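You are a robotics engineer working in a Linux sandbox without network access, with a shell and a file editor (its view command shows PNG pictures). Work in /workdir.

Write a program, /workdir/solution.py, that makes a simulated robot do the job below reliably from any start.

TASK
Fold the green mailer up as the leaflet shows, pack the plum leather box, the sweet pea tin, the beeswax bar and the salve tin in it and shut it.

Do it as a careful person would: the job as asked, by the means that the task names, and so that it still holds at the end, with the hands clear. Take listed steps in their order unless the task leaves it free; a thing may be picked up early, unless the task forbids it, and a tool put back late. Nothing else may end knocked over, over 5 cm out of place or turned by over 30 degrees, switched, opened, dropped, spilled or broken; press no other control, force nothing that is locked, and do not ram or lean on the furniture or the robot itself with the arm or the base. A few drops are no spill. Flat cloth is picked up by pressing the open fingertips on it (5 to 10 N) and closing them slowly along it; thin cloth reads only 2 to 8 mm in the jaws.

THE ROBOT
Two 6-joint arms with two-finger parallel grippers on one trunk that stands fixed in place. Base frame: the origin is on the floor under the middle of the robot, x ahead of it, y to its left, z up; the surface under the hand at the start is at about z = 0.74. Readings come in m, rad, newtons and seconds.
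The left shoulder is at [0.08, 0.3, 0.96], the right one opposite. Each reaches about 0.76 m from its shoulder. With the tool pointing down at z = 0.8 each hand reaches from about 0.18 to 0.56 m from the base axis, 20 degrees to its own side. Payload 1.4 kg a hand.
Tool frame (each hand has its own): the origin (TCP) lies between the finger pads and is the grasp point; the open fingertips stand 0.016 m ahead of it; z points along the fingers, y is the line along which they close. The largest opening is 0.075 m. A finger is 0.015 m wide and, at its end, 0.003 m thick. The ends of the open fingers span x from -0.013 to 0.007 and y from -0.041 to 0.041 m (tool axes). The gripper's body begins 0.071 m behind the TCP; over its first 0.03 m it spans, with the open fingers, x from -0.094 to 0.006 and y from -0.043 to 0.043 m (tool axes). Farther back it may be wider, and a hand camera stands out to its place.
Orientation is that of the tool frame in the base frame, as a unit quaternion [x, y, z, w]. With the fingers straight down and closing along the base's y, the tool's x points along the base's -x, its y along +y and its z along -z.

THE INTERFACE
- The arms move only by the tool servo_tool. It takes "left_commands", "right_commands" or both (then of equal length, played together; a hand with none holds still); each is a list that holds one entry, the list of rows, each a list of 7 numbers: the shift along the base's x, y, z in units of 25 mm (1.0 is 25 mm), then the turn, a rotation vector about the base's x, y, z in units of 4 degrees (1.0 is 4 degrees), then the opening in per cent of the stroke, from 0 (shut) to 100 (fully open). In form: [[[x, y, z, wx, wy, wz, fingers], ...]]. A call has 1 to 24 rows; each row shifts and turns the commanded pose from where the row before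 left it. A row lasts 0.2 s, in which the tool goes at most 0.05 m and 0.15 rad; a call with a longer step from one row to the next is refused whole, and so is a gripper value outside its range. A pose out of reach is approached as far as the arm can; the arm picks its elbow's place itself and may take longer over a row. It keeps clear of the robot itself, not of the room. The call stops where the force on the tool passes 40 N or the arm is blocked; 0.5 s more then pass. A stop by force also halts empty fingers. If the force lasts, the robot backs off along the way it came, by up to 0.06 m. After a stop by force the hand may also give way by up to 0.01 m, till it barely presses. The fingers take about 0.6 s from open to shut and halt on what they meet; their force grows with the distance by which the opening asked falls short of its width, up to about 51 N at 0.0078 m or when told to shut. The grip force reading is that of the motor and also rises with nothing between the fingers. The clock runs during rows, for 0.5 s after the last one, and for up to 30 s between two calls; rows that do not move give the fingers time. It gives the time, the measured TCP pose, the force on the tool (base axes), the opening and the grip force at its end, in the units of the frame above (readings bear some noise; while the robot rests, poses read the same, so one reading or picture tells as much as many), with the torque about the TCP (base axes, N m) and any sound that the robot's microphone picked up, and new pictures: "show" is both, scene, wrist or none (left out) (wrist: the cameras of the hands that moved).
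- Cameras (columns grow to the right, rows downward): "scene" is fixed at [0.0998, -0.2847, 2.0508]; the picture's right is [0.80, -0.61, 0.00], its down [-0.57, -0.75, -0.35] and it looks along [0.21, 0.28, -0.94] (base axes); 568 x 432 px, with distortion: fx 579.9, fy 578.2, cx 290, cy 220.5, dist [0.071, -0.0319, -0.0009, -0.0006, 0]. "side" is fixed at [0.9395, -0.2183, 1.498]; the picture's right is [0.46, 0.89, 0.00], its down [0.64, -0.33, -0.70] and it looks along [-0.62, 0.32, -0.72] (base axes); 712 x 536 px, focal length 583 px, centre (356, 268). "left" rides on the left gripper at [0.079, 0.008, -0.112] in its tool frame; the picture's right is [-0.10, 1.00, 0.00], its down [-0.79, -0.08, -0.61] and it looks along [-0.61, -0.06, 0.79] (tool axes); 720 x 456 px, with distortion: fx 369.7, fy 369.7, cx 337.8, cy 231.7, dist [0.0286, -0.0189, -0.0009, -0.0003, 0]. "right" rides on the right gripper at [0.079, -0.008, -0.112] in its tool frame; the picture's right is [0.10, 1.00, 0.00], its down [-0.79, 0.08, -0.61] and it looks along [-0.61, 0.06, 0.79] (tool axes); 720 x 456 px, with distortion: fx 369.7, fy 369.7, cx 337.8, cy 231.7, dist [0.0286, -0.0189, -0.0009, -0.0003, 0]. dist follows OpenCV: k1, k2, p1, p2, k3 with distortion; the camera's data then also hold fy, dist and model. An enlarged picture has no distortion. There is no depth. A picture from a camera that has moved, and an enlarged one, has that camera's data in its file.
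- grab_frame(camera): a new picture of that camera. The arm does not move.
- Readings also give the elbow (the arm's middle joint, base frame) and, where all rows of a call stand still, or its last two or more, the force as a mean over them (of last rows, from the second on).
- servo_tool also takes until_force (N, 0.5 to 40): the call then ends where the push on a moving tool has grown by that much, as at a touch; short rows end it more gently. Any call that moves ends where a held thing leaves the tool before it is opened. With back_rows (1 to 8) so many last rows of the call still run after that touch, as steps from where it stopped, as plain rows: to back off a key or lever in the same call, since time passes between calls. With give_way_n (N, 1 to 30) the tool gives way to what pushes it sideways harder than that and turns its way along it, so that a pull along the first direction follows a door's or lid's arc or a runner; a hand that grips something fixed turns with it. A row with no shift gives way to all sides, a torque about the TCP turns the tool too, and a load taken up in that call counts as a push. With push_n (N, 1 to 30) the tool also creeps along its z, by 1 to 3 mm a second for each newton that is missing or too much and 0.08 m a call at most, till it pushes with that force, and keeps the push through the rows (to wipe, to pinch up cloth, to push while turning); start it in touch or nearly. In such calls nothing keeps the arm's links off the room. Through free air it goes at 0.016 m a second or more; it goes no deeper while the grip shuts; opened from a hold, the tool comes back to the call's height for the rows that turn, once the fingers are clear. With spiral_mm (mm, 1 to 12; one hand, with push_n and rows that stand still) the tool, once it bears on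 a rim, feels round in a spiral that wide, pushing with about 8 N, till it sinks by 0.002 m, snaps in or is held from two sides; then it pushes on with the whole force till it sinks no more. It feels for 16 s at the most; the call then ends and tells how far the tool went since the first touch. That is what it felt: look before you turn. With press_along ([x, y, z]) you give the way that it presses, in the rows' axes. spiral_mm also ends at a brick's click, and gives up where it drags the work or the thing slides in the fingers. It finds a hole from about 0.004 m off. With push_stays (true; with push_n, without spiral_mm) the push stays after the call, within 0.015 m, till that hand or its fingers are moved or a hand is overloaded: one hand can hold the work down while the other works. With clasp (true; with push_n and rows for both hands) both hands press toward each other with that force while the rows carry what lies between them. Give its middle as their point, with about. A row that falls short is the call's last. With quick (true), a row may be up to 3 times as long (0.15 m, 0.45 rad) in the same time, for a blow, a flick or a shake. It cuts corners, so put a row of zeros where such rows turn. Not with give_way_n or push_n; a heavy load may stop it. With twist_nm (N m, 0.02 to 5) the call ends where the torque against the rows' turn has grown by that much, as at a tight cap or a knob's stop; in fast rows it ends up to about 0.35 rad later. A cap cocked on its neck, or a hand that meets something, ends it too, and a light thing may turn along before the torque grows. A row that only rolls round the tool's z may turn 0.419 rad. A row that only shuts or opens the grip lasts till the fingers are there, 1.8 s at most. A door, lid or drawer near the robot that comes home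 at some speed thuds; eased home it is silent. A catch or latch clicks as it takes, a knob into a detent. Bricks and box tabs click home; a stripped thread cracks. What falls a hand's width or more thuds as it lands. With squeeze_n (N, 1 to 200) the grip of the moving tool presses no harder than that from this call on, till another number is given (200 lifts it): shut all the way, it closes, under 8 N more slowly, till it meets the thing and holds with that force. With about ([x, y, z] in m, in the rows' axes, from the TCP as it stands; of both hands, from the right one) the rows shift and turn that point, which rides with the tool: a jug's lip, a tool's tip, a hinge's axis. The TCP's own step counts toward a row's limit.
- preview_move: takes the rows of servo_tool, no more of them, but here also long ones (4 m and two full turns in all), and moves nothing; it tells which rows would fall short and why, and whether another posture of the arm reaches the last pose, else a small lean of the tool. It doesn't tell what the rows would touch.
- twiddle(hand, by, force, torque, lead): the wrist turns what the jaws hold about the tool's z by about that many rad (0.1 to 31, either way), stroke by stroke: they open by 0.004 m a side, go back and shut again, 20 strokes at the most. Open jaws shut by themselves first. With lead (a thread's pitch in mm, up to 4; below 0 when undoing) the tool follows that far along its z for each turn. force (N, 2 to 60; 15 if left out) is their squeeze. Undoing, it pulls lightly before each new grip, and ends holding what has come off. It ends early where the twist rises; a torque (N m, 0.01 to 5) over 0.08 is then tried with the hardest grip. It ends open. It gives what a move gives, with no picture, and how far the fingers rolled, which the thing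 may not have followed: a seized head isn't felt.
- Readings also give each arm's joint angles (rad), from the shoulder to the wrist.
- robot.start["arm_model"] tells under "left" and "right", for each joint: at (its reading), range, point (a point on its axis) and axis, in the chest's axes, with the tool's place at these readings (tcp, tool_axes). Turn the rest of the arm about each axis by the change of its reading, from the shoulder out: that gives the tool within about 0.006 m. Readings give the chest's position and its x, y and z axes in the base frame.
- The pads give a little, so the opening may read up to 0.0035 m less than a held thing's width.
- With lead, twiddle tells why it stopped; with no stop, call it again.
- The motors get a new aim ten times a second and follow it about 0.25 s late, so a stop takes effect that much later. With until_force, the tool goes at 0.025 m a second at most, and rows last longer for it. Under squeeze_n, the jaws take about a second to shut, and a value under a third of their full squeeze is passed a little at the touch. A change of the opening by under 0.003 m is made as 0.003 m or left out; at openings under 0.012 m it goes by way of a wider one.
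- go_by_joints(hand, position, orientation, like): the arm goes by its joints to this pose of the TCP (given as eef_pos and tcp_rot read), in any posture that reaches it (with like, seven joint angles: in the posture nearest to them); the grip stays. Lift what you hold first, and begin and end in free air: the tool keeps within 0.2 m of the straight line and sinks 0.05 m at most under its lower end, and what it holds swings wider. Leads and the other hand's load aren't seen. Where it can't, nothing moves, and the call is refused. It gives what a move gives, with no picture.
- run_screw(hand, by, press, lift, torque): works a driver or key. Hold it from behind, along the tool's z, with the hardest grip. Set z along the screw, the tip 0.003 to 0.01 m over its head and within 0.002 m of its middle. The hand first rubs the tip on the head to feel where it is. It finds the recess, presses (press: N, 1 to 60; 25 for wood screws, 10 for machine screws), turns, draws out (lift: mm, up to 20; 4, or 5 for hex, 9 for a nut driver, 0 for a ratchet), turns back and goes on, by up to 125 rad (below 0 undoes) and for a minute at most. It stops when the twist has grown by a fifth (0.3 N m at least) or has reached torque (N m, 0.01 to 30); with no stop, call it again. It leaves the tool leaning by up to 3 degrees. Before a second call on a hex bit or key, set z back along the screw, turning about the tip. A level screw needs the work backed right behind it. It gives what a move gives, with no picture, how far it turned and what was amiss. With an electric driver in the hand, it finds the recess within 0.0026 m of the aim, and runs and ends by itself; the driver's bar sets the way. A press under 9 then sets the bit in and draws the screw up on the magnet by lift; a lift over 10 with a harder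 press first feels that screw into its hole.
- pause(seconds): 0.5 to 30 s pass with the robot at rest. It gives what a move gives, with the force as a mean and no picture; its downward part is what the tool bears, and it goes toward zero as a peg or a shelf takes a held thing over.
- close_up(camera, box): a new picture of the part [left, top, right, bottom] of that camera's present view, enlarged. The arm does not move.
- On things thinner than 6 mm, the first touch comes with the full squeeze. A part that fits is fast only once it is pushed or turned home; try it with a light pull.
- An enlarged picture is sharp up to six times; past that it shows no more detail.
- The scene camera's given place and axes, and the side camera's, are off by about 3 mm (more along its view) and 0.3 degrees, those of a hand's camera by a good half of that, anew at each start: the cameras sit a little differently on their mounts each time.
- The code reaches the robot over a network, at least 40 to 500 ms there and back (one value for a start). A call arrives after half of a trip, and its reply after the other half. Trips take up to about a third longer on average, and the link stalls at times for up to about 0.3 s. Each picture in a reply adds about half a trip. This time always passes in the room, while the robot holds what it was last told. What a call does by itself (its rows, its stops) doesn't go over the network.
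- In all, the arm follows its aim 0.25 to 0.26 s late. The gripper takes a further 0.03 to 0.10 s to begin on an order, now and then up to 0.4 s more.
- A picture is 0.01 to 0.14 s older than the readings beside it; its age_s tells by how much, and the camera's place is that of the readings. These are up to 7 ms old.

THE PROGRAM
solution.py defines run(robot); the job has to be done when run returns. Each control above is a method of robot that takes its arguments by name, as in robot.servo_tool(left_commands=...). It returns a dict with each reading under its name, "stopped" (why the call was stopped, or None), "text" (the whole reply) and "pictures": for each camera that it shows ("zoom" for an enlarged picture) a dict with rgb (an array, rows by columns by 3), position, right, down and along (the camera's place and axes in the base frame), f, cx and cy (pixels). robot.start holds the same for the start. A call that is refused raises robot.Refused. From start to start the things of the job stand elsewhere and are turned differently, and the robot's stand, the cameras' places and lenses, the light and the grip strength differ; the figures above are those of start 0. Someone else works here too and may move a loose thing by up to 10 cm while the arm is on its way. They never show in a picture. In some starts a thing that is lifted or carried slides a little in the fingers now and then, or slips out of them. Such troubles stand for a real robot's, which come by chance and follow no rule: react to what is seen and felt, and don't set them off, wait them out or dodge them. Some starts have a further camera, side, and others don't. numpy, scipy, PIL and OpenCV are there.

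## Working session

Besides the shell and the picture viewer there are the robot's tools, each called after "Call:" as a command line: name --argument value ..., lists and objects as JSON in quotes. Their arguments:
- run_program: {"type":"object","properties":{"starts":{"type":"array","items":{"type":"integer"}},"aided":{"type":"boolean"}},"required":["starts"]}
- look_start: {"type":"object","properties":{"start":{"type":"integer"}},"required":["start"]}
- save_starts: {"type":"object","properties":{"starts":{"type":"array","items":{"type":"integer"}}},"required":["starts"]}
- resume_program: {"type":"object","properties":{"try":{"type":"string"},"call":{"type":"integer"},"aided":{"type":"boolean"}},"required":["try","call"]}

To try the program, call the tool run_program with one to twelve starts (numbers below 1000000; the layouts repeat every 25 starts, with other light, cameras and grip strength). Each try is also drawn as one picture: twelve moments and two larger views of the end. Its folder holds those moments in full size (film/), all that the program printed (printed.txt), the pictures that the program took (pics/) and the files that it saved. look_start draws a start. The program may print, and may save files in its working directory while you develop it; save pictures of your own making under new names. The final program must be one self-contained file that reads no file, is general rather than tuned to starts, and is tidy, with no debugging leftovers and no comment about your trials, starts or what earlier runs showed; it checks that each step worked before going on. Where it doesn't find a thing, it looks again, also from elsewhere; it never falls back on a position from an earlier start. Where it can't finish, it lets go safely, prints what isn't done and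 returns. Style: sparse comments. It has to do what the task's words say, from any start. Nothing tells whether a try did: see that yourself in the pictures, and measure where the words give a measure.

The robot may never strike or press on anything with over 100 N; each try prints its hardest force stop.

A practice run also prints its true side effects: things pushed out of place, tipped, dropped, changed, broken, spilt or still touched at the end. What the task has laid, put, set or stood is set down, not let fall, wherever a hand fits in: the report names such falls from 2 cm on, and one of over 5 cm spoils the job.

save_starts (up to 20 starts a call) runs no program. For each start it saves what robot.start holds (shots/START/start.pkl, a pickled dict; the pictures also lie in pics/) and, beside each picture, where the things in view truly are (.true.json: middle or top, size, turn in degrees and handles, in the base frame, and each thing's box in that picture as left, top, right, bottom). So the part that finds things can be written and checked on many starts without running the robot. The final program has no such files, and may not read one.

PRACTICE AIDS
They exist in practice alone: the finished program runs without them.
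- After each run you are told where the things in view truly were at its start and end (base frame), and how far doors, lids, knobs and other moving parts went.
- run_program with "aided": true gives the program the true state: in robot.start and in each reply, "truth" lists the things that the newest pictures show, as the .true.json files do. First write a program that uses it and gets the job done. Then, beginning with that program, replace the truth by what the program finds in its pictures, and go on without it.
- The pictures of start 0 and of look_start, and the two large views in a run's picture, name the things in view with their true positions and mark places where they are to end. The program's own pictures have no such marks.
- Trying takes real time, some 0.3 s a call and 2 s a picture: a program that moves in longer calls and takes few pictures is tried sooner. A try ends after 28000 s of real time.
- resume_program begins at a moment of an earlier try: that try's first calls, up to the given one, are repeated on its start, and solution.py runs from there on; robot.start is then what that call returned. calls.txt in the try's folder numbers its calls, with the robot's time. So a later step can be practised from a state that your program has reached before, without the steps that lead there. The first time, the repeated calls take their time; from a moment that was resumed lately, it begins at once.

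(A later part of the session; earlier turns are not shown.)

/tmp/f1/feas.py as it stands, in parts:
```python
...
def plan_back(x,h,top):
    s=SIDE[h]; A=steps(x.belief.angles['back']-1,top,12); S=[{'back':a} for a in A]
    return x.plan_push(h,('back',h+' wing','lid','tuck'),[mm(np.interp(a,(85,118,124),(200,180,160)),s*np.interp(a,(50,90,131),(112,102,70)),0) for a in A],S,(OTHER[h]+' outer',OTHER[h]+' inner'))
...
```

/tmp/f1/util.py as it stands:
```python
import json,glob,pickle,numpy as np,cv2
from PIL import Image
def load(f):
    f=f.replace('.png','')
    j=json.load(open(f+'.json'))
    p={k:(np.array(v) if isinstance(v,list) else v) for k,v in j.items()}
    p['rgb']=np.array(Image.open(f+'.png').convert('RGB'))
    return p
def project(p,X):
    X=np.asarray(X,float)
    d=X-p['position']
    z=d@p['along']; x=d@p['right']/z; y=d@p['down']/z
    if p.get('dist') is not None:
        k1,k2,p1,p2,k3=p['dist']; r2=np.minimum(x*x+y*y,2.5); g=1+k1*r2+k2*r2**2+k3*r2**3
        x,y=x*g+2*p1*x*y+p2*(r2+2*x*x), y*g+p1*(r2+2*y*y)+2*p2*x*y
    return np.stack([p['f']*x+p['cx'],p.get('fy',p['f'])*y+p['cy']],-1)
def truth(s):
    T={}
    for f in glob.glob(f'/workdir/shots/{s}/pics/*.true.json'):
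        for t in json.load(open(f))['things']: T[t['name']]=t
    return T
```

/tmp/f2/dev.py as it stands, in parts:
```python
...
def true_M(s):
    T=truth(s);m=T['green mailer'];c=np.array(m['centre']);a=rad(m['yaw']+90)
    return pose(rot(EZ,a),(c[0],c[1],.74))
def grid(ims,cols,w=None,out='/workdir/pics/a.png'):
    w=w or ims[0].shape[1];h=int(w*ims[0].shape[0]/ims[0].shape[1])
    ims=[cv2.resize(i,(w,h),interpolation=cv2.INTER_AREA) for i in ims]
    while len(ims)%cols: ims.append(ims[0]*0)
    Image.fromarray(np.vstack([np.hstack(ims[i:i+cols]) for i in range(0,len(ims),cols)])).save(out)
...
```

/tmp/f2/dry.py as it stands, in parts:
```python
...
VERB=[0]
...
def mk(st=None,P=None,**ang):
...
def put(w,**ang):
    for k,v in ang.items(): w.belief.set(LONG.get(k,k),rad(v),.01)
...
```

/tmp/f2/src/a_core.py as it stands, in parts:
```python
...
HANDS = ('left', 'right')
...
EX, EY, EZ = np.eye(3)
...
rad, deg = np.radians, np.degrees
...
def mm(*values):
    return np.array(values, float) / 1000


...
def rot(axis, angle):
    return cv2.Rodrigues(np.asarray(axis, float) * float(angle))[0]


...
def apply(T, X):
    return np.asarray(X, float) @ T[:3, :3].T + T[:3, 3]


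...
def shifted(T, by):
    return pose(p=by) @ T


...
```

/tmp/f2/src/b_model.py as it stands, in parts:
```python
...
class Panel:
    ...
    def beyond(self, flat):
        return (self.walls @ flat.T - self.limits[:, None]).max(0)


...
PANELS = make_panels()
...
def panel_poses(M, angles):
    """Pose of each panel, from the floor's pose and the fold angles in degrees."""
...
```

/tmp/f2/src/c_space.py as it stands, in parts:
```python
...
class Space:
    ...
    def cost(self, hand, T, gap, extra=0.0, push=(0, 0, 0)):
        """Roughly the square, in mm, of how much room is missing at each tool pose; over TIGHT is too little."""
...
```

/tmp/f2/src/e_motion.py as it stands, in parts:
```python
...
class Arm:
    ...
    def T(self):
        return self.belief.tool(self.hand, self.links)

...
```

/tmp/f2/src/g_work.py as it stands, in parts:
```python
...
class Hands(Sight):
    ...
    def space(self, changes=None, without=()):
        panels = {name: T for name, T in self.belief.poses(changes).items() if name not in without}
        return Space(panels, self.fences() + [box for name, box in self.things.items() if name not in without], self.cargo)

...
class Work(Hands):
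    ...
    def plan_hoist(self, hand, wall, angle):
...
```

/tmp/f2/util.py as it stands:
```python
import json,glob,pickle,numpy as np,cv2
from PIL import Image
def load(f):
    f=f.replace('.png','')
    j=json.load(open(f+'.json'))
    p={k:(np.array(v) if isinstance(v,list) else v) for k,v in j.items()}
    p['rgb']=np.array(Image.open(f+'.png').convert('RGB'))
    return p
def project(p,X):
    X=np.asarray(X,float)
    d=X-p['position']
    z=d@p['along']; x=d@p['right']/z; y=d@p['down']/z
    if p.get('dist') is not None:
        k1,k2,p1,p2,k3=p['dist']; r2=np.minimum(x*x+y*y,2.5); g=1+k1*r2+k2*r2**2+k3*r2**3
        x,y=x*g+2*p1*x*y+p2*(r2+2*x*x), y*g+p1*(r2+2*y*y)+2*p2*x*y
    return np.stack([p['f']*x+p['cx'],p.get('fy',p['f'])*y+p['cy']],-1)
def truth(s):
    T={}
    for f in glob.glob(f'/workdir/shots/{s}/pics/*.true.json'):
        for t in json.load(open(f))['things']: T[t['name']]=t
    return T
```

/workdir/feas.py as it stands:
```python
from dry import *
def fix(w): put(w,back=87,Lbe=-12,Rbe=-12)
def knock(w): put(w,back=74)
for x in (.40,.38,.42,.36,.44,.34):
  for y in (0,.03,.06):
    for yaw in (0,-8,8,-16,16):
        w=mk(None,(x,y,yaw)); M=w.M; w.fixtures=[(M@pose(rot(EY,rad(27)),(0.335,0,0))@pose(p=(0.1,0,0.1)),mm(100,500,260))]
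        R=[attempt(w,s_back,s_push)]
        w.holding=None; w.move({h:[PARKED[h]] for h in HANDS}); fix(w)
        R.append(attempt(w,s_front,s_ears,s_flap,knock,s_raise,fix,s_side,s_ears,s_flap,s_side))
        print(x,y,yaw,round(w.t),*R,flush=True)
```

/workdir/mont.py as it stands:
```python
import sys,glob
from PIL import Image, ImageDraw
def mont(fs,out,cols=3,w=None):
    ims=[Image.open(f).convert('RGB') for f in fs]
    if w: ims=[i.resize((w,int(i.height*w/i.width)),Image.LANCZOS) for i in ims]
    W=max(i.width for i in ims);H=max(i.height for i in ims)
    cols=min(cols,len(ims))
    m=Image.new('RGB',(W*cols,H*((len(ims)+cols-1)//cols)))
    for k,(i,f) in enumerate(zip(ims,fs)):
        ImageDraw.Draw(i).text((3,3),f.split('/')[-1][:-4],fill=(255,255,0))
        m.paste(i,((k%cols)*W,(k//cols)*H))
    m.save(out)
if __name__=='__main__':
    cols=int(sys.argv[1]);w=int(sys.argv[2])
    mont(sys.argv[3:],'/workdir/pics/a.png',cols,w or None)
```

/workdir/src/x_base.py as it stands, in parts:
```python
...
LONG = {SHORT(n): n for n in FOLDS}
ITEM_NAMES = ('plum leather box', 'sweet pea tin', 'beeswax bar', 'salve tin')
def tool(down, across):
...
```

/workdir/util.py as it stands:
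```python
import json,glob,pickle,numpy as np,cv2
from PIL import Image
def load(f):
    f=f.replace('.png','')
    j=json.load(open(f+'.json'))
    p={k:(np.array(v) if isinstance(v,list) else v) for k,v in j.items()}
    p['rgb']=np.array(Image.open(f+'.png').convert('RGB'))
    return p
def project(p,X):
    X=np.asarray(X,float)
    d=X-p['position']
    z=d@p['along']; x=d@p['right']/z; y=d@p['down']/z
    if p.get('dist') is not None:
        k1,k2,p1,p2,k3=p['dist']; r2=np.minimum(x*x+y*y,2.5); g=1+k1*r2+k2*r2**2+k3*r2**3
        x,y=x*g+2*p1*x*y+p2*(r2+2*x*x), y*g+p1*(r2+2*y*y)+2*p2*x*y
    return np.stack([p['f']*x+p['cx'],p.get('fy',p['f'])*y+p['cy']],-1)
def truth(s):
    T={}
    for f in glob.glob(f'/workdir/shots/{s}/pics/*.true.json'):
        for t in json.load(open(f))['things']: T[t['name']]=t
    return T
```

```bash
cd /workdir; grep -h "CHECKPOINT\|END\|wall clock" runs/031_start22/log.txt runs/039_start22/log.txt runs/040_start22/log.txt runs/041_start22/log.txt; ls runs/039_start22/pics | grep png | tail -40 | tr '\n' ' '; cat > t1.py <<'E'
from dev import *
from util import project
N=('plum leather box','sweet pea tin','beeswax bar','salve tin')
ims=[]
for n in N:
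    row=[]
    for s in range(25):
        for c in ('left','right','side'):
            f=f'shots/{s}/pics/000_{c}.true.json'
            try: T={t['name']:t for t in json.load(open(f))['things']}
            except FileNotFoundError: continue
            if n in T:
                p=load(f.replace('.true.json',''))
                uv=project(p,np.array(T[n]['centre'])); z=(np.array(T[n]['centre'])-p['position'])@p['along']; r=.06*p['f']/z
                if r<uv[0]<p['rgb'].shape[1]-r and r<uv[1]<p['rgb'].shape[0]-r:
                    im=cv2.resize(cv2.getRectSubPix(p['rgb'],(int(2*r),int(2*r)),tuple(map(float,uv))),(150,150),interpolation=cv2.INTER_CUBIC); cv2.putText(im,f'{s}{c[0]}',(2,12),0,.4,(255,255,0)); row.append((-r,im))
    row=[i for _,i in sorted(row,key=lambda a:a[0])][:24]
    ims+=row+[row[0]*0]*(24-len(row))
grid(ims,12)
E
python3 t1.py
```

```text
wall clock 23:00:31
CHECKPOINT survey 9 t=16.0 23:01:25 cpu 3
CHECKPOINT backpry 24 t=39.5 23:03:32 cpu 4
CHECKPOINT backhoist 42 t=71.5 23:06:17 cpu 6
CHECKPOINT back 56 t=106.5 23:09:16 cpu 10
CHECKPOINT back 69 t=136.9 23:11:55 cpu 14
CHECKPOINT frontpry 85 t=167.2 23:14:30 cpu 16
CHECKPOINT fronthoist 98 t=191.2 23:16:27 cpu 18
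CHECKPOINT grip 111 t=213.2 23:18:56 cpu 19
CHECKPOINT Rfe 122 t=232.9 23:21:26 cpu 22
CHECKPOINT Rbe 132 t=251.1 23:23:48 cpu 25
CHECKPOINT rightflap 144 t=273.8 23:26:40 cpu 26
CHECKPOINT raise 154 t=293.9 23:29:16 cpu 30
CHECKPOINT rightside 181 t=335.4 23:34:38 cpu 32
CHECKPOINT Lfe 192 t=359.4 23:37:19 cpu 37
CHECKPOINT Lbe 202 t=379.8 23:39:20 cpu 40
CHECKPOINT leftflap 215 t=404.1 23:41:33 cpu 42
CHECKPOINT leftside 243 t=444.8 23:46:38 cpu 50
END 23:46:38 cpu 50
CHECKPOINT box 343 t=589.1 03:58:28 cpu 14
CHECKPOINT plum 359 t=626.4 04:00:47 cpu 19
CHECKPOINT beeswax 377 t=664.8 04:03:17 cpu 24
CHECKPOINT salve 397 t=711.8 04:06:16 cpu 32
CHECKPOINT sweet 416 t=762.0 04:09:02 cpu 41
CHECKPOINT packed 416 t=762.0 04:09:02 cpu 41
CHECKPOINT tuck 432 t=803.4 04:13:21 cpu 50
CHECKPOINT leftwing 442 t=830.2 04:16:56 cpu 61
END 04:16:56 cpu 61
CHECKPOINT leftwing 462 t=845.7 05:10:09 cpu 6
CHECKPOINT rightwing 484 t=897.6 05:14:52 cpu 10
CHECKPOINT shut 531 t=968.0 05:20:23 cpu 19
END 05:20:27 cpu 22
CHECKPOINT shut 523 t=961.5 05:45:50 cpu 8
CHECKPOINT end 529 t=974.3 05:46:27 cpu 9
END 05:46:27 cpu 9
385_zoom.png 386_left.png 387_right.png 390_right.png 396_right.png 401_zoom.png 402_zoom.png 403_left.png 404_right.png 407_left.png 414_left.png 420_zoom.png 421_zoom.png 422_left.png 423_right.png 427_right.png 435_right.png 441_zoom.png 442_zoom.png 443_left.png 445_right.png 448_left.png 457_left.png 462_zoom.png 463_zoom.png 464_left.png 465_right.png 467_right.png 472_left.png 477_zoom.png 479_zoom.png 480_zoom.png 481_left.png 482_right.png 484_left.png 487_zoom.png 489_zoom.png 490_zoom.png 491_left.png 492_right.png 
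```

View /workdir/pics/a.png

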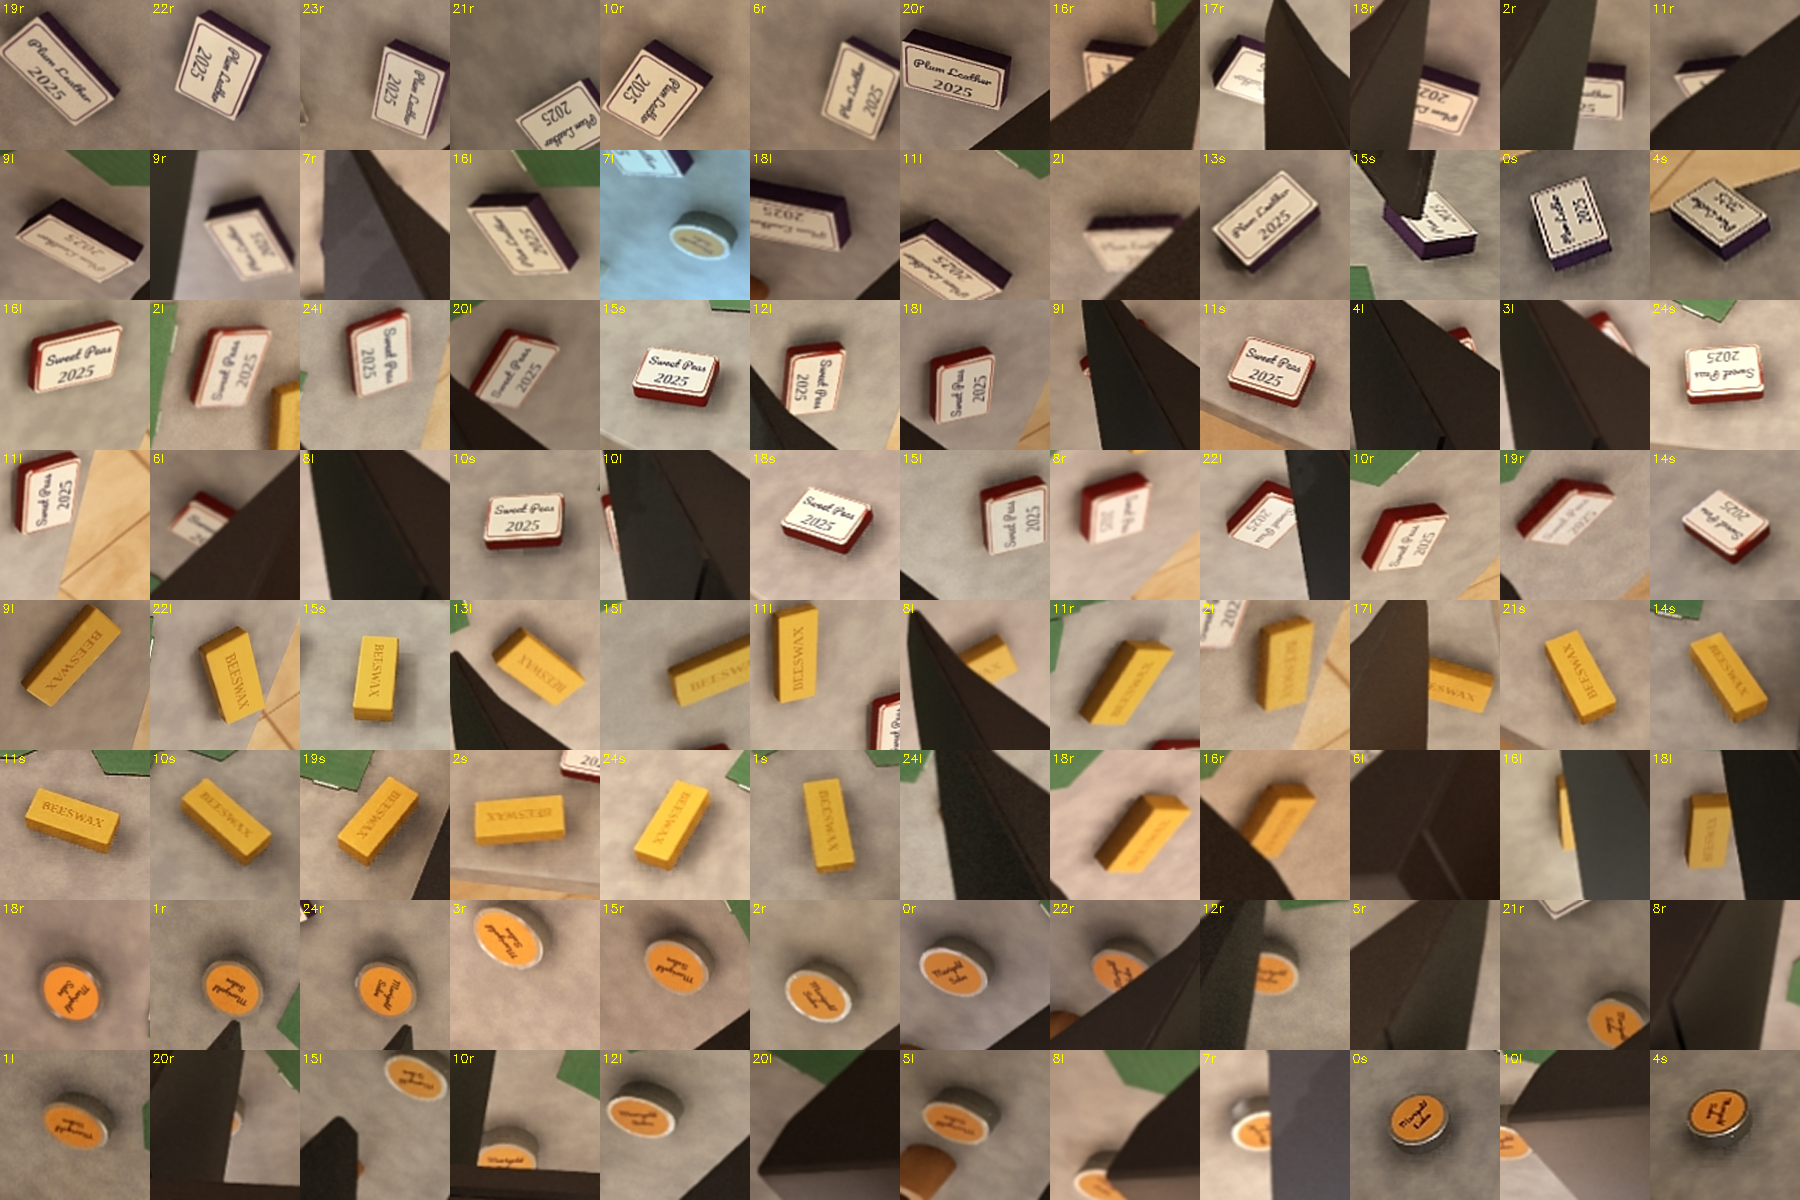

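```bash
cd /workdir; python3 mont.py 3 560 shots/7/pics/000_left.png shots/7/pics/000_right.png shots/7/pics/000_scene.png runs/039_start22/pics/34[5-9]_*.png runs/039_start22/pics/36[1-5]_*.png runs/039_start22/pics/38[7-9]_*.png runs/039_start22/pics/39[0-6]_*.png runs/039_start22/pics/40[5-9]_*.png; ls runs/039_start22/pics/3[4-9]*.png | xargs -n1 basename | tr '\n' ' '
```

```text
366_zoom.png 367_zoom.png 368_left.png 369_right.png 373_right.png 376_zoom.png 378_zoom.png 384_zoom.png 385_zoom.png 386_left.png 387_right.png 390_right.png 396_right.png Traceback (most recent call last):
  File "/workdir/mont.py", line 15, in <module>
    mont(sys.argv[3:],'/workdir/pics/a.png',cols,w or None)
    ~~~~^^^^^^^^^^^^^^^^^^^^^^^^^^^^^^^^^^^^^^^^^^^^^^^^^^^
  File "/workdir/mont.py", line 4, in mont
    ims=[Image.open(f).convert('RGB') for f in fs]
         ~~~~~~~~~~^^^
    fp = builtins.open(filename, "rb")
FileNotFoundError: [Errno 2] No such file or directory: 'runs/039_start22/pics/34[5-9]_*.png'
```

View /workdir/pics/a.png

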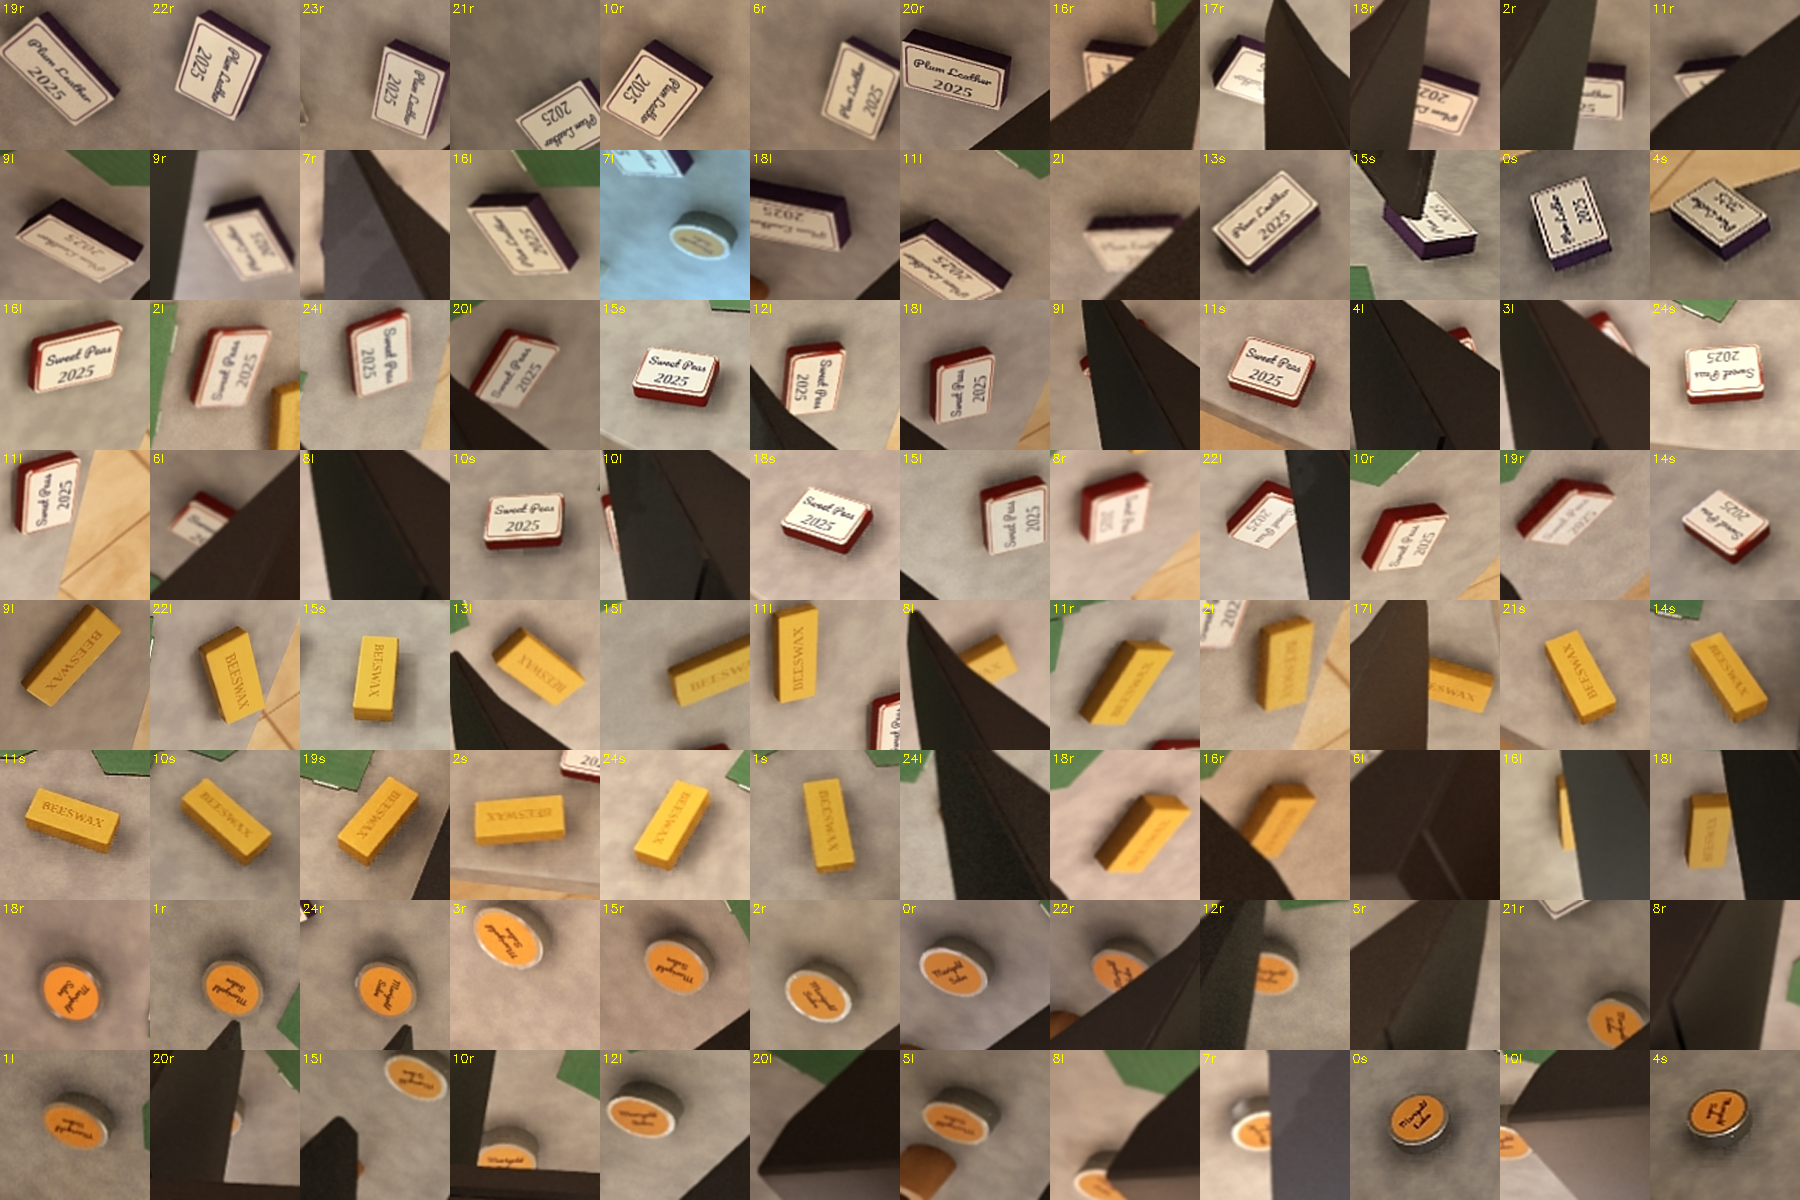

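```bash
cd /workdir; P=runs/039_start22/pics; python3 mont.py 3 560 shots/7/pics/000_left.png shots/7/pics/000_right.png shots/7/pics/000_scene.png $P/390_right.png $P/396_right.png $P/407_left.png $P/414_left.png $P/427_right.png $P/435_right.png $P/448_left.png $P/420_zoom.png $P/421_zoom.png
```

```text
(no output)
```

View /workdir/pics/a.png

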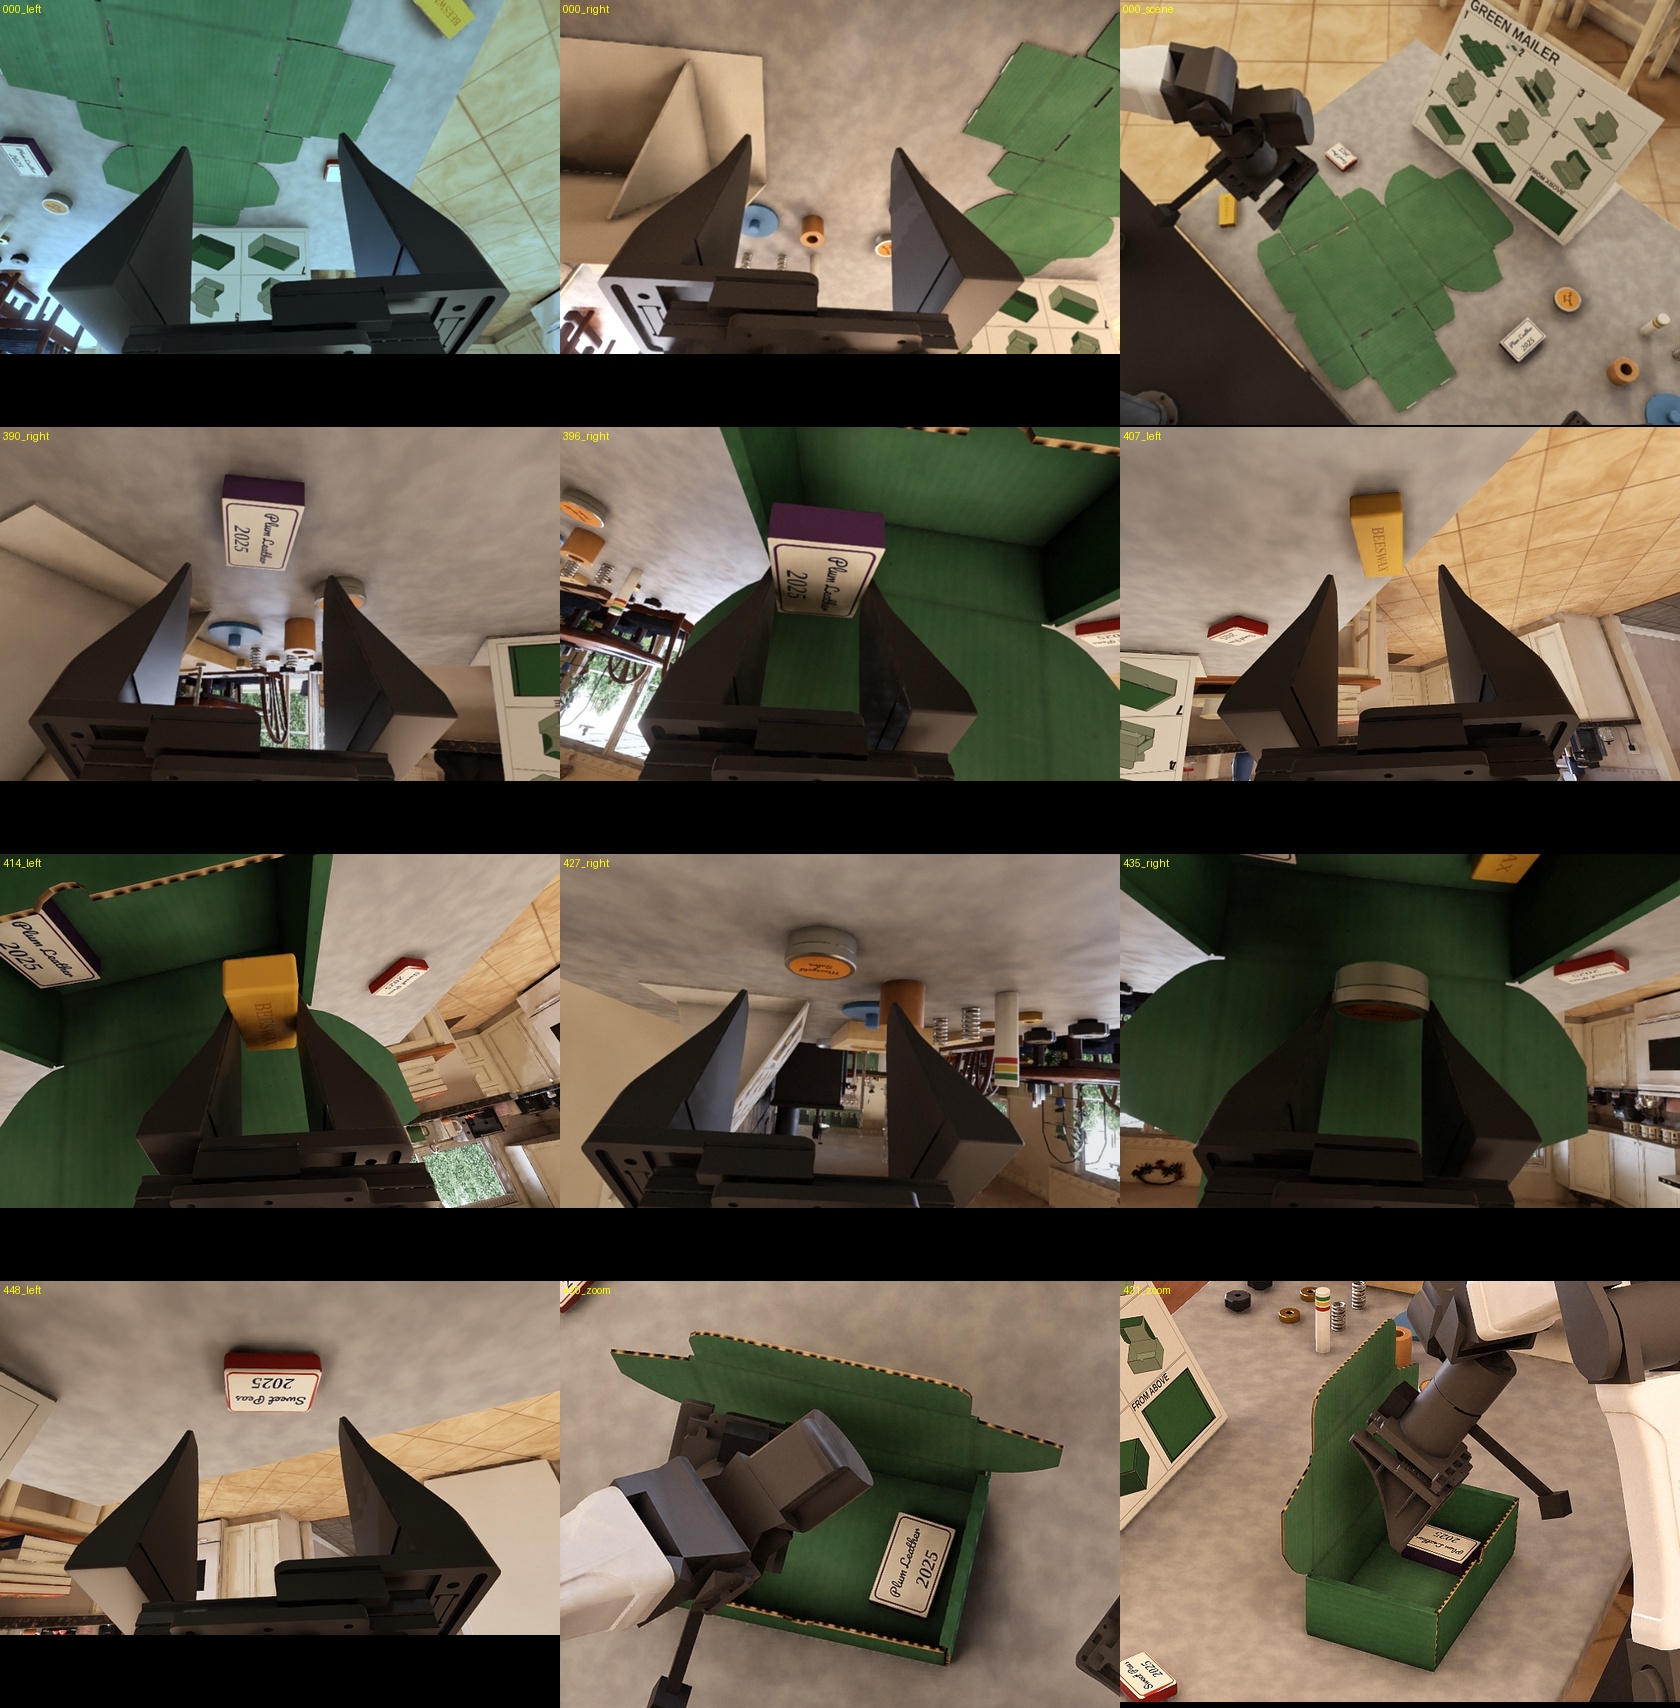

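```bash
cd /workdir; grep -n -A32 "CHECKPOINT salve" runs/039_start22/log.txt | cut -c1-220; python3 - <<'E'
import json,glob
for n in (443,448,457,462,463):
    for f in glob.glob(f'/workdir/runs/039_start22/pics/{n}_*.json'): print(f)
E
cat > t1.py <<'E'
from dev import *
from util import project
g=np.array([(x,y,0) for x in np.arange(-.1,.3,.01) for y in np.arange(-.3,.3,.01)])
poses=panel_poses(np.eye(4),{})
g=g[np.min([p.beyond(g[:,:2]) for p in PANELS.values()],0)>.015]
for s in range(25):
    out=[]
    for c in ('scene','side','left','right'):
        try: p=load(f'shots/{s}/pics/000_{c}.png')
        except FileNotFoundError: out.append(' '*16); continue
        X=apply(true_M(s),g); uv=project(p,X); z=(X-p['position'])@p['along']
        ok=(z>.05)&(uv[:,0]>0)&(uv[:,1]>0)&(uv[:,0]<p['rgb'].shape[1]-1)&(uv[:,1]<p['rgb'].shape[0]*(.7 if c in HANDS else 1)-1)
        C=p['rgb'][uv[ok,1].astype(int),uv[ok,0].astype(int)].astype(float); C=C[C.max(1)>85]
        if len(C)<30: out.append('-'*16); continue
        out.append(f"{np.median(C[:,1]):4.0f} {np.median(C[:,0]/C[:,1]):.2f} {np.median(C[:,2]/C[:,1]):.2f}  ")
    print(f'{s:2d}',*out)
E
python3 t1.py
```

```text
68:CHECKPOINT salve 397 t=711.8 04:06:16 cpu 32
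69-      item salve tin [30.6  5.7 12. ] -90 0
70-   carry left sweet pea tin 4 (90, 8) 25 3 0 0
71-398 727s l [165, 259, 94] e[1, 33, 35] F[-3, 2, 1] g75 r [-58, -257, 152] e[23, 33, -22] F[-1, 1, -2] g40  
72-399 730s l [167, 225, 59] e[4, -1, -1] F[-1, 1, 1] g75 r [-82, -291, 177] e[0, -1, 3] F[0, 0, -2] g40  
73-401 732s l [164, 240, 27] e[-3, 2, -4] F[-1, 0, 2] g75  
74-402 733s l [167, 239, 28] e[0, 0, -3] F[-9, 4, 0] g75  
75-403 735s l [168, 250, 2] e[-4, 1, -4] F[-4, 0, 4] g75  
76-404 741s l [171, 251, 2] e[0, 1, -3] F[-2, 0, 4] g0  
77-405 744s l [171, 251, 52] e[-1, 1, -4] F[0, 0, -2] g0  
78-406 750s l [-47, 0, 119] e[-11, -6, 15] F[-5, 4, 0] g0  
79-407 751s l [-34, 8, 104] e[1, 2, 1] F[-4, 3, 1] g0  
80-   LOOK [169, 149] 408 751s dM [0.9, -0.8] 0.1  Lbe:90 Lfe:90(80) Linner:89(84) Louter:90 Ltop:91(103) Rbe:90(87) Rfe:90(83) Rinner:90(93) Router:90 Rtop:90(95) back:89 front:89
81-409 755s l [-28, 9, 33] e[-2, 3, -2] F[-2, 0, 3] g0  
82-410 756s l [-27, 7, 34] e[0, 1, -1] F[2, -5, 0] g0  
83-411 759s l [-27, 10, 4] e[-4, 4, -4] F[0, 0, 4] g0  
84-412 762s l [-37, 7, 104] e[-1, 1, 0] F[1, 1, -2] g68  
85-   LOOK [727, 604] 416 762s dM [-0.5, -0.1] -0.3  Lbe:90(82) Lfe:90(80) Linner:90(84) Louter:90 Ltop:90(104) Rbe:90?(87) Rfe:90(84) Rinner:90(92) Router:90 Rtop:90(94) back:89 front:89
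86-CHECKPOINT sweet 416 t=762.0 04:09:02 cpu 41
87-      item sweet pea tin [164.3 308.1   8. ] -31 0
88-CHECKPOINT packed 416 t=762.0 04:09:02 cpu 41
89-   astride right 2 (34, -12)
90-417 774s l [-106, 318, 174] e[-1, 0, -1] F[4, -1, 1] g40 r [-14, -105, 90] e[-2, -1, -2] F[2, 0, 2] g36  
91-   LOOK [82, 60] 418 774s dM [-0.3, 0.4] -0.4  Lbe:90?(82) Lfe:90?(80) Linner:90?(84) Louter:90?(91) Ltop:90?(104) Rbe:90(87) Rfe:90(84) Rinner:90(92) Router:90 Rtop:90(94) back:89 front:89
92-419 778s r [-14, -105, 40] e[-2, -1, -2] F[0, 0, 2] g36  
93-420 780s r [-15, -105, 39] e[-2, 0, -3] F[1, 0, 2] g9  
94-421 782s r [-11, -104, 42] e[1, 1, 0] F[2, -1, 13] g9  
95-   tuck left 71 (65, 1, 34, 66)
96-   tuck left 0 (50, 1, 24, 66)
97-422 788s l [67, 112, 259] e[1, 0, -2] F[-7, -1, -2] g44  
98-   LOOK [131, 92] 423 788s dM [-1.7, 0.0] -0.3  Lbe:90?(82) Lfe:90?(80) Linner:90(84) Louter:90? Ltop:90?(104) Rbe:90(87) Rfe:90(84) Rinner:90 Router:90 Rtop:90(94) back:89 front:89(88)
99-424 791s l [65, 66, 218] e[-1, 0, -4] F[1, 0, 2] g44  
100-425 794s l [65, 66, 218] e[-1, 0, -4] F[0, 1, 2] g2  
/workdir/runs/039_start22/pics/443_left.json
/workdir/runs/039_start22/pics/448_left.json
/workdir/runs/039_start22/pics/457_left.json
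/workdir/runs/039_start22/pics/462_zoom.json
/workdir/runs/039_start22/pics/463_zoom.json
 0  128 1.13 0.88    129 1.11 0.89    144 1.11 0.90    145 1.12 0.92  
 1  139 1.09 0.89    142 1.13 0.86    133 1.13 0.87    147 1.12 0.87  
 2  152 1.11 0.86    152 1.18 0.84    142 1.16 0.84    153 1.12 0.87  
 3  158 1.12 0.93    148 1.20 0.87    156 1.14 0.89    172 1.16 0.86  
 4  143 1.13 0.86    124 1.13 0.86    133 1.15 0.86    146 1.07 0.90  
 5  113 1.19 0.83    130 1.14 0.86    148 1.11 0.88    155 1.12 0.86  
 6  127 1.18 0.86    122 1.17 0.86    124 1.16 0.86    141 1.13 0.84  
 7  142 1.11 0.86    184 1.13 0.87    179 0.79 1.07    164 1.16 0.86  
 8  132 1.16 0.85    161 1.16 0.84    164 1.12 0.88    149 1.17 0.87  
 9  118 1.20 0.85    136 1.18 0.86    129 1.18 0.84    152 1.13 0.87  
10  127 1.18 0.83    137 1.13 0.86    165 1.12 0.87    153 1.15 0.85  
11  127 1.10 0.85    133 1.18 0.84    151 1.12 0.86    152 1.13 0.87  
12  132 1.13 0.84    154 1.20 0.83    157 1.11 0.87    156 1.12 0.86  
13  153 1.14 0.86    147 1.14 0.87    176 1.14 0.87    152 1.11 0.88  
14  117 1.11 0.88    139 1.12 0.89    131 1.09 0.89    156 1.10 0.87  
15  156 1.12 0.86    163 1.08 0.88    153 1.10 0.88    156 1.18 0.85  
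16  119 1.12 0.84    128 1.16 0.81    161 1.11 0.85    142 1.24 0.80  
17  130 1.12 0.85    157 1.09 0.88    158 1.14 0.85    170 1.10 0.87  
18  125 1.16 0.88    161 1.14 0.88    117 1.17 0.87    150 1.19 0.87  
19  130 1.12 0.86    157 1.17 0.84    150 1.15 0.86    130 1.16 0.87  
20  130 1.19 0.83    130 1.16 0.84    118 1.16 0.85    154 1.16 0.86  
21  150 1.11 0.87    142 1.17 0.84    148 1.10 0.90    128 1.11 0.86  
22  144 1.15 0.88    156 1.19 0.85    155 1.11 0.90    147 1.13 0.89  
23  140 1.14 0.86    166 1.12 0.85    147 1.10 0.88    135 1.13 0.86  
24  159 1.14 0.86    160 1.15 0.85    153 1.11 0.88    146 1.14 0.85  
```

```bash
cd /workdir; pkill -f feas.py; cat /tmp/f2/feas.py; tail -15 feas_c.txt; ls /tmp/f2
```

```text
from dry import *
def first(gen,good=25):
    try: return best_plan(gen,'',good)
    except Failure: return None
def sethold(w,h,aim):
    w.move({h:[aim]}); w.holding,w.firm=h,True
def ear(w,h,wall):
    e=f'{h} {wall} ear'; return w.plan_push(h,(e,),mm(-104 if wall=='front' else 93,SIDE[h]*150,0),[{e:a} for a in steps(w.belief.angles[e]-1,158,15)])
def one(P,B):
    A=OTHER[B]; w=mk(None,P); R={}; w.bounds=mm(100,100,900); w.home=shifted(w.M,-.03*EX)
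    def n(k,p): R[k]=p and round(p.cost); return p
    put(w,back=24)
    n('backB',plan_back(w,B)); n('backA',plan_back(w,A)); put(w,back=84)
    n('fpry',w.plan_pry(B,'front')); put(w,**{B+' front ear':16})
    p=n('fhoist',first(w.plan_hoist(B,'front',a) for a in (55,48,41)))
    if p: sethold(w,B,Aim(p.path[-1].T,0.06))
    put(w,front=48); p=n('grip',w.plan_grip(A)); w.holding=None
    if not p: p=w.plan_grip(A)
    put(w,front=87,back=78)
    if p:
        w.move({B:[PARKED[B]]}); sethold(w,A,Aim(p.path[-1].T,0,-CLAMP*EZ))
        n('Bfe',ear(w,B,'front')); put(w,**{B+' front ear':86}); n('Bbe',ear(w,B,'back'))
    put(w,**{B+' front ear':86,B+' back ear':86}); p=n('bridge',w.plan_bridge(B))
    put(w,back=90,front=90)
    if p:
        sethold(w,B,Aim(p.path[-1].T,.066,-BRIDGE*EZ)); w.move({A:[PARKED[A]]})
        n('Afe',ear(w,A,'front')); put(w,**{A+' front ear':86}); n('Abe',ear(w,A,'back')); put(w,**{A+' back ear':86})
        n('Aflap',w.plan_flap(A)); put(w,**{A+' outer':22,A+' top':17}); p=n('Aside',w.plan_side(A))
        if p:
            put(w,**{k:90 for k in SIDES[A]}); sethold(w,A,Aim(shifted(p.path[-1].T,-.006*EZ),0,-CLAMP*EZ)); w.move({B:[PARKED[B]]})
            n('Bflap',w.plan_flap(B)); put(w,**{B+' outer':22,B+' top':17}); n('Bside',w.plan_side(B))
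    w.holding=None; put(w,**{k:90 for k in FOLDS if k.split()[-1] in ('ear','outer','top','inner')}); w.move({h:[PARKED[h]] for h in HANDS})
    for h in HANDS:
        put(w,tuck=0,Lwing=0,Rwing=0); o=OTHER[h]; w.holding=None
        p=n('|'+h[0]+'hold',w.plan_astride(h, 42, (42, 34, 50, 26, 58), (-12, -24, 0, -36)))
        if p: sethold(w,h,Aim(p.path[0].T,0,-CLAMP*EZ))
        n('tuck',first((w.plan_tuck(o,*v) for v in ((110,-13),(102,-15),(96,-20))),15)); put(w,tuck=51)
        n('wing',w.plan_wing(o)); put(w,**{o+' wing':86}); w.holding=None
        p=n(o[0]+'hold2',w.plan_astride(o, 42, (42, 34, 50, 26, 58), (-12, -24, 0, -36)))
        if p: sethold(w,o,Aim(p.path[0].T,0,-CLAMP*EZ))
        n('wing2',w.plan_wing(h)); put(w,**{h+' wing':86}); w.holding=None
        p=n('stop',w.plan_backstop(h))
        if p: sethold(w,h,Aim(p.path[0].T,.006,-CLAMP*EZ)); n('shut',first(w.plan_shut(o,a) for a in (25,35,15)))
        R.update({k+h[0]:R.pop(k) for k in list(R)[list(R).index('|'+h[0]+'hold'):]})
    return R
for x in eval(sys.argv[1]):
  for y in (0,.05,-.05):
    for yaw in (0,6,-6,12,-12,18):
        R=one((x,y,yaw),'right')
        print(x,y,yaw,' '.join(f'{k}:{"X" if v is None else v}' for k,v in R.items() if v is None or v>19),flush=True)
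0.36 0 12 backB:X backA:104 grip:X Aflap:24 Aside:X |lholdl:X rhold2l:X lhold2r:X
0.36 0 -12 backB:109 backA:X fhoist:X bridge:X rhold2l:X |rholdr:X lhold2r:X
0.36 0 18 backB:X backA:X grip:X Aflap:X Aside:X |lholdl:X tuckl:X rhold2l:46 lhold2r:X
0.36 0.05 0 backB:X backA:97 grip:X bridge:49 |lholdl:26 rhold2l:X lhold2r:X
0.36 0.05 6 backB:X backA:96 grip:X |lholdl:X rhold2l:X lhold2r:X
0.36 0.05 -6 backB:83 backA:114 fhoist:X bridge:X rhold2l:X |rholdr:X lhold2r:X
0.36 0.05 12 backB:X backA:102 grip:X Aside:X |lholdl:X rhold2l:39 lhold2r:X
0.36 0.05 -12 backB:77 backA:X fhoist:X bridge:X wingl:48 rhold2l:X |rholdr:X tuckr:X lhold2r:X wing2r:48
0.36 0.05 18 backB:X backA:108 grip:X Aflap:30 Aside:X |lholdl:X tuckl:30 lhold2r:X stopr:X
0.36 -0.05 0 backB:98 backA:96 grip:X rhold2l:X |rholdr:26 lhold2r:X
0.36 -0.05 6 backB:X backA:103 grip:X Aflap:32 |lholdl:X rhold2l:X lhold2r:X
0.36 -0.05 -6 backB:102 backA:X rhold2l:X |rholdr:X lhold2r:X
0.36 -0.05 12 backB:X backA:77 grip:X Aflap:X Aside:60 |lholdl:X tuckl:X rhold2l:X wing2l:48 wingr:48 lhold2r:X
0.36 -0.05 -12 backB:X backA:X fhoist:X bridge:25 Bside:X rhold2l:X |rholdr:X lhold2r:39
0.36 -0.05 18 backB:X backA:77 grip:X Aflap:X Aside:X |lholdl:X tuckl:X rhold2l:X wing2l:X wingr:X lhold2r:X shutr:22
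dev.py
dry.py
feas.py
flow.py
src
util.py
```

```bash
cd /workdir; cd /tmp/f2; sed -i 's/for y in (0,.05,-.05):/for y in eval(sys.argv[2]):/; s/for yaw in (0,6,-6,12,-12,18):/for yaw in eval(sys.argv[3]):/' feas.py; (python3 feas.py "(.39,)" "(-.08,-.11,.08,.11)" "(0,6,-6)" > /workdir/feas_d.txt 2>&1 &); cd /workdir; cat > t2.py <<'E'
from dry import *
VERB[0]=1
for P in ((.39,0,0),(.42,0,0),(.39,-.05,0),(.39,-.05,6)):
    w=mk(None,P); w.bounds=mm(100,100,900); w.home=shifted(w.M,-.03*EX); put(w,back=24)
    for h in HANDS:
        t=time.time(); p=plan_back(w,h); print(P,h,p and round(p.cost),round(time.time()-t,1))
        if p:
            print('   ',[round(w.space(s).cost(h,a.T[None],0,push=a.push)[0]) for a,s in zip(p.path,p.states)], [round(s['back']) for s in p.states])
E
python3 t2.py
```

```text
wall clock 06:10:59
   plan left 37 0 53.6 [ -22. -194.   18.]
(0.39, 0, 0) left 91 3.7
    [37, 32, 16, 11, 20, 9, 0, 0, 0, 0, 0, 0, 0, 0] [23, 35, 47, 59, 70, 82, 94, 106, 118, 124, 128, 131, 140, 150]
   plan right 42 0 53.6 [-22. 194.  18.]
(0.39, 0, 0) right 95 4.3
    [42, 32, 8, 11, 22, 17, 0, 0, 0, 0, 0, 0, 0, 0] [23, 35, 47, 59, 70, 82, 94, 106, 118, 124, 128, 131, 140, 150]
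wall clock 06:11:07
   steer left 130.32678569182235
(0.42, 0, 0) left None 4.0
   steer right 73.34609751558084
(0.42, 0, 0) right None 3.8
wall clock 06:11:15
   plan left 30 0 53.6 [ -22. -194.   18.]
(0.39, -0.05, 0) left 84 4.1
    [30, 28, 20, 22, 19, 1, 0, 0, 0, 0, 0, 0, 0, 0] [23, 35, 47, 59, 70, 82, 94, 106, 118, 124, 128, 131, 140, 150]
   plan right 54 0 53.6 [-22. 194.  18.]
(0.39, -0.05, 0) right 108 4.3
    [54, 35, 25, 16, 24, 10, 0, 0, 0, 0, 0, 0, 0, 0] [23, 35, 47, 59, 70, 82, 94, 106, 118, 124, 128, 131, 140, 150]
wall clock 06:11:23
   plan left 27 0 53.6 [ -22. -194.   18.]
(0.39, -0.05, 6) left 80 2.8
    [27, 22, 17, 21, 1, 0, 0, 0, 0, 0, 0, 0, 0, 0] [23, 35, 47, 59, 70, 82, 94, 106, 118, 124, 128, 131, 140, 150]
   steer right 149.87831100149282
(0.39, -0.05, 6) right None 3.3
```

```bash
cd /workdir; cat > t1.py <<'E'
from dev import *
from util import project
ims=[]
for f,n,z in (('420_zoom','plum leather box',.761),('390_right','plum leather box',.758),('448_left','sweet pea tin',.757),('427_right','salve tin',.758)):
    p=load(f'runs/039_start22/pics/{f}.png')
    T=truth(22)[n]; c=np.array(T['centre']); a=rad(T['yaw'])
    if 'zoom' in f: c=apply(true_M(22),(0,-.063,0)); a=0
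    g=np.stack(np.meshgrid(np.arange(-75,75,1/3),np.arange(-75,75,1/3)),-1)/1000*(1,-1)
    X=np.dstack([g@rot(EZ,a)[:2,:2].T+c[:2],np.full(g.shape[:2],z)])
    uv=project(p,X).astype(np.float32)-.5
    im=cv2.remap(p['rgb'],uv,None,cv2.INTER_CUBIC)
    for k in range(0,450,30): cv2.line(im,(k,0),(k,8),(0,255,255)); cv2.line(im,(0,k),(8,k),(0,255,255))
    ims.append(im)
grid(ims,4)
E
python3 t1.py; cat > t2.py <<'E'
from dry import *
for P in ((.39,0,0),(.42,0,0),(.39,-.07,0),(.36,0,0)):
    w=mk(None,P); w.bounds=mm(100,100,900); w.home=shifted(w.M,-.03*EX); put(w,back=0,Lbe=16,Rbe=16)
    print(P,[[(lambda p:p and round(p.cost))(w.plan_hoist(h,'back',a)) for a in (65,72,80,88,96)] for h in HANDS])
E
python3 t2.py | grep -v wall
```

```text
(0.39, 0, 0) [[0, 59, None, None, None], [0, 59, None, None, None]]
(0.42, 0, 0) [[0, 58, None, None, None], [0, 58, None, None, None]]
(0.39, -0.07, 0) [[0, 45, None, None, None], [0, None, None, None, None]]
(0.36, 0, 0) [[0, None, None, None, None], [0, None, None, None, None]]
```

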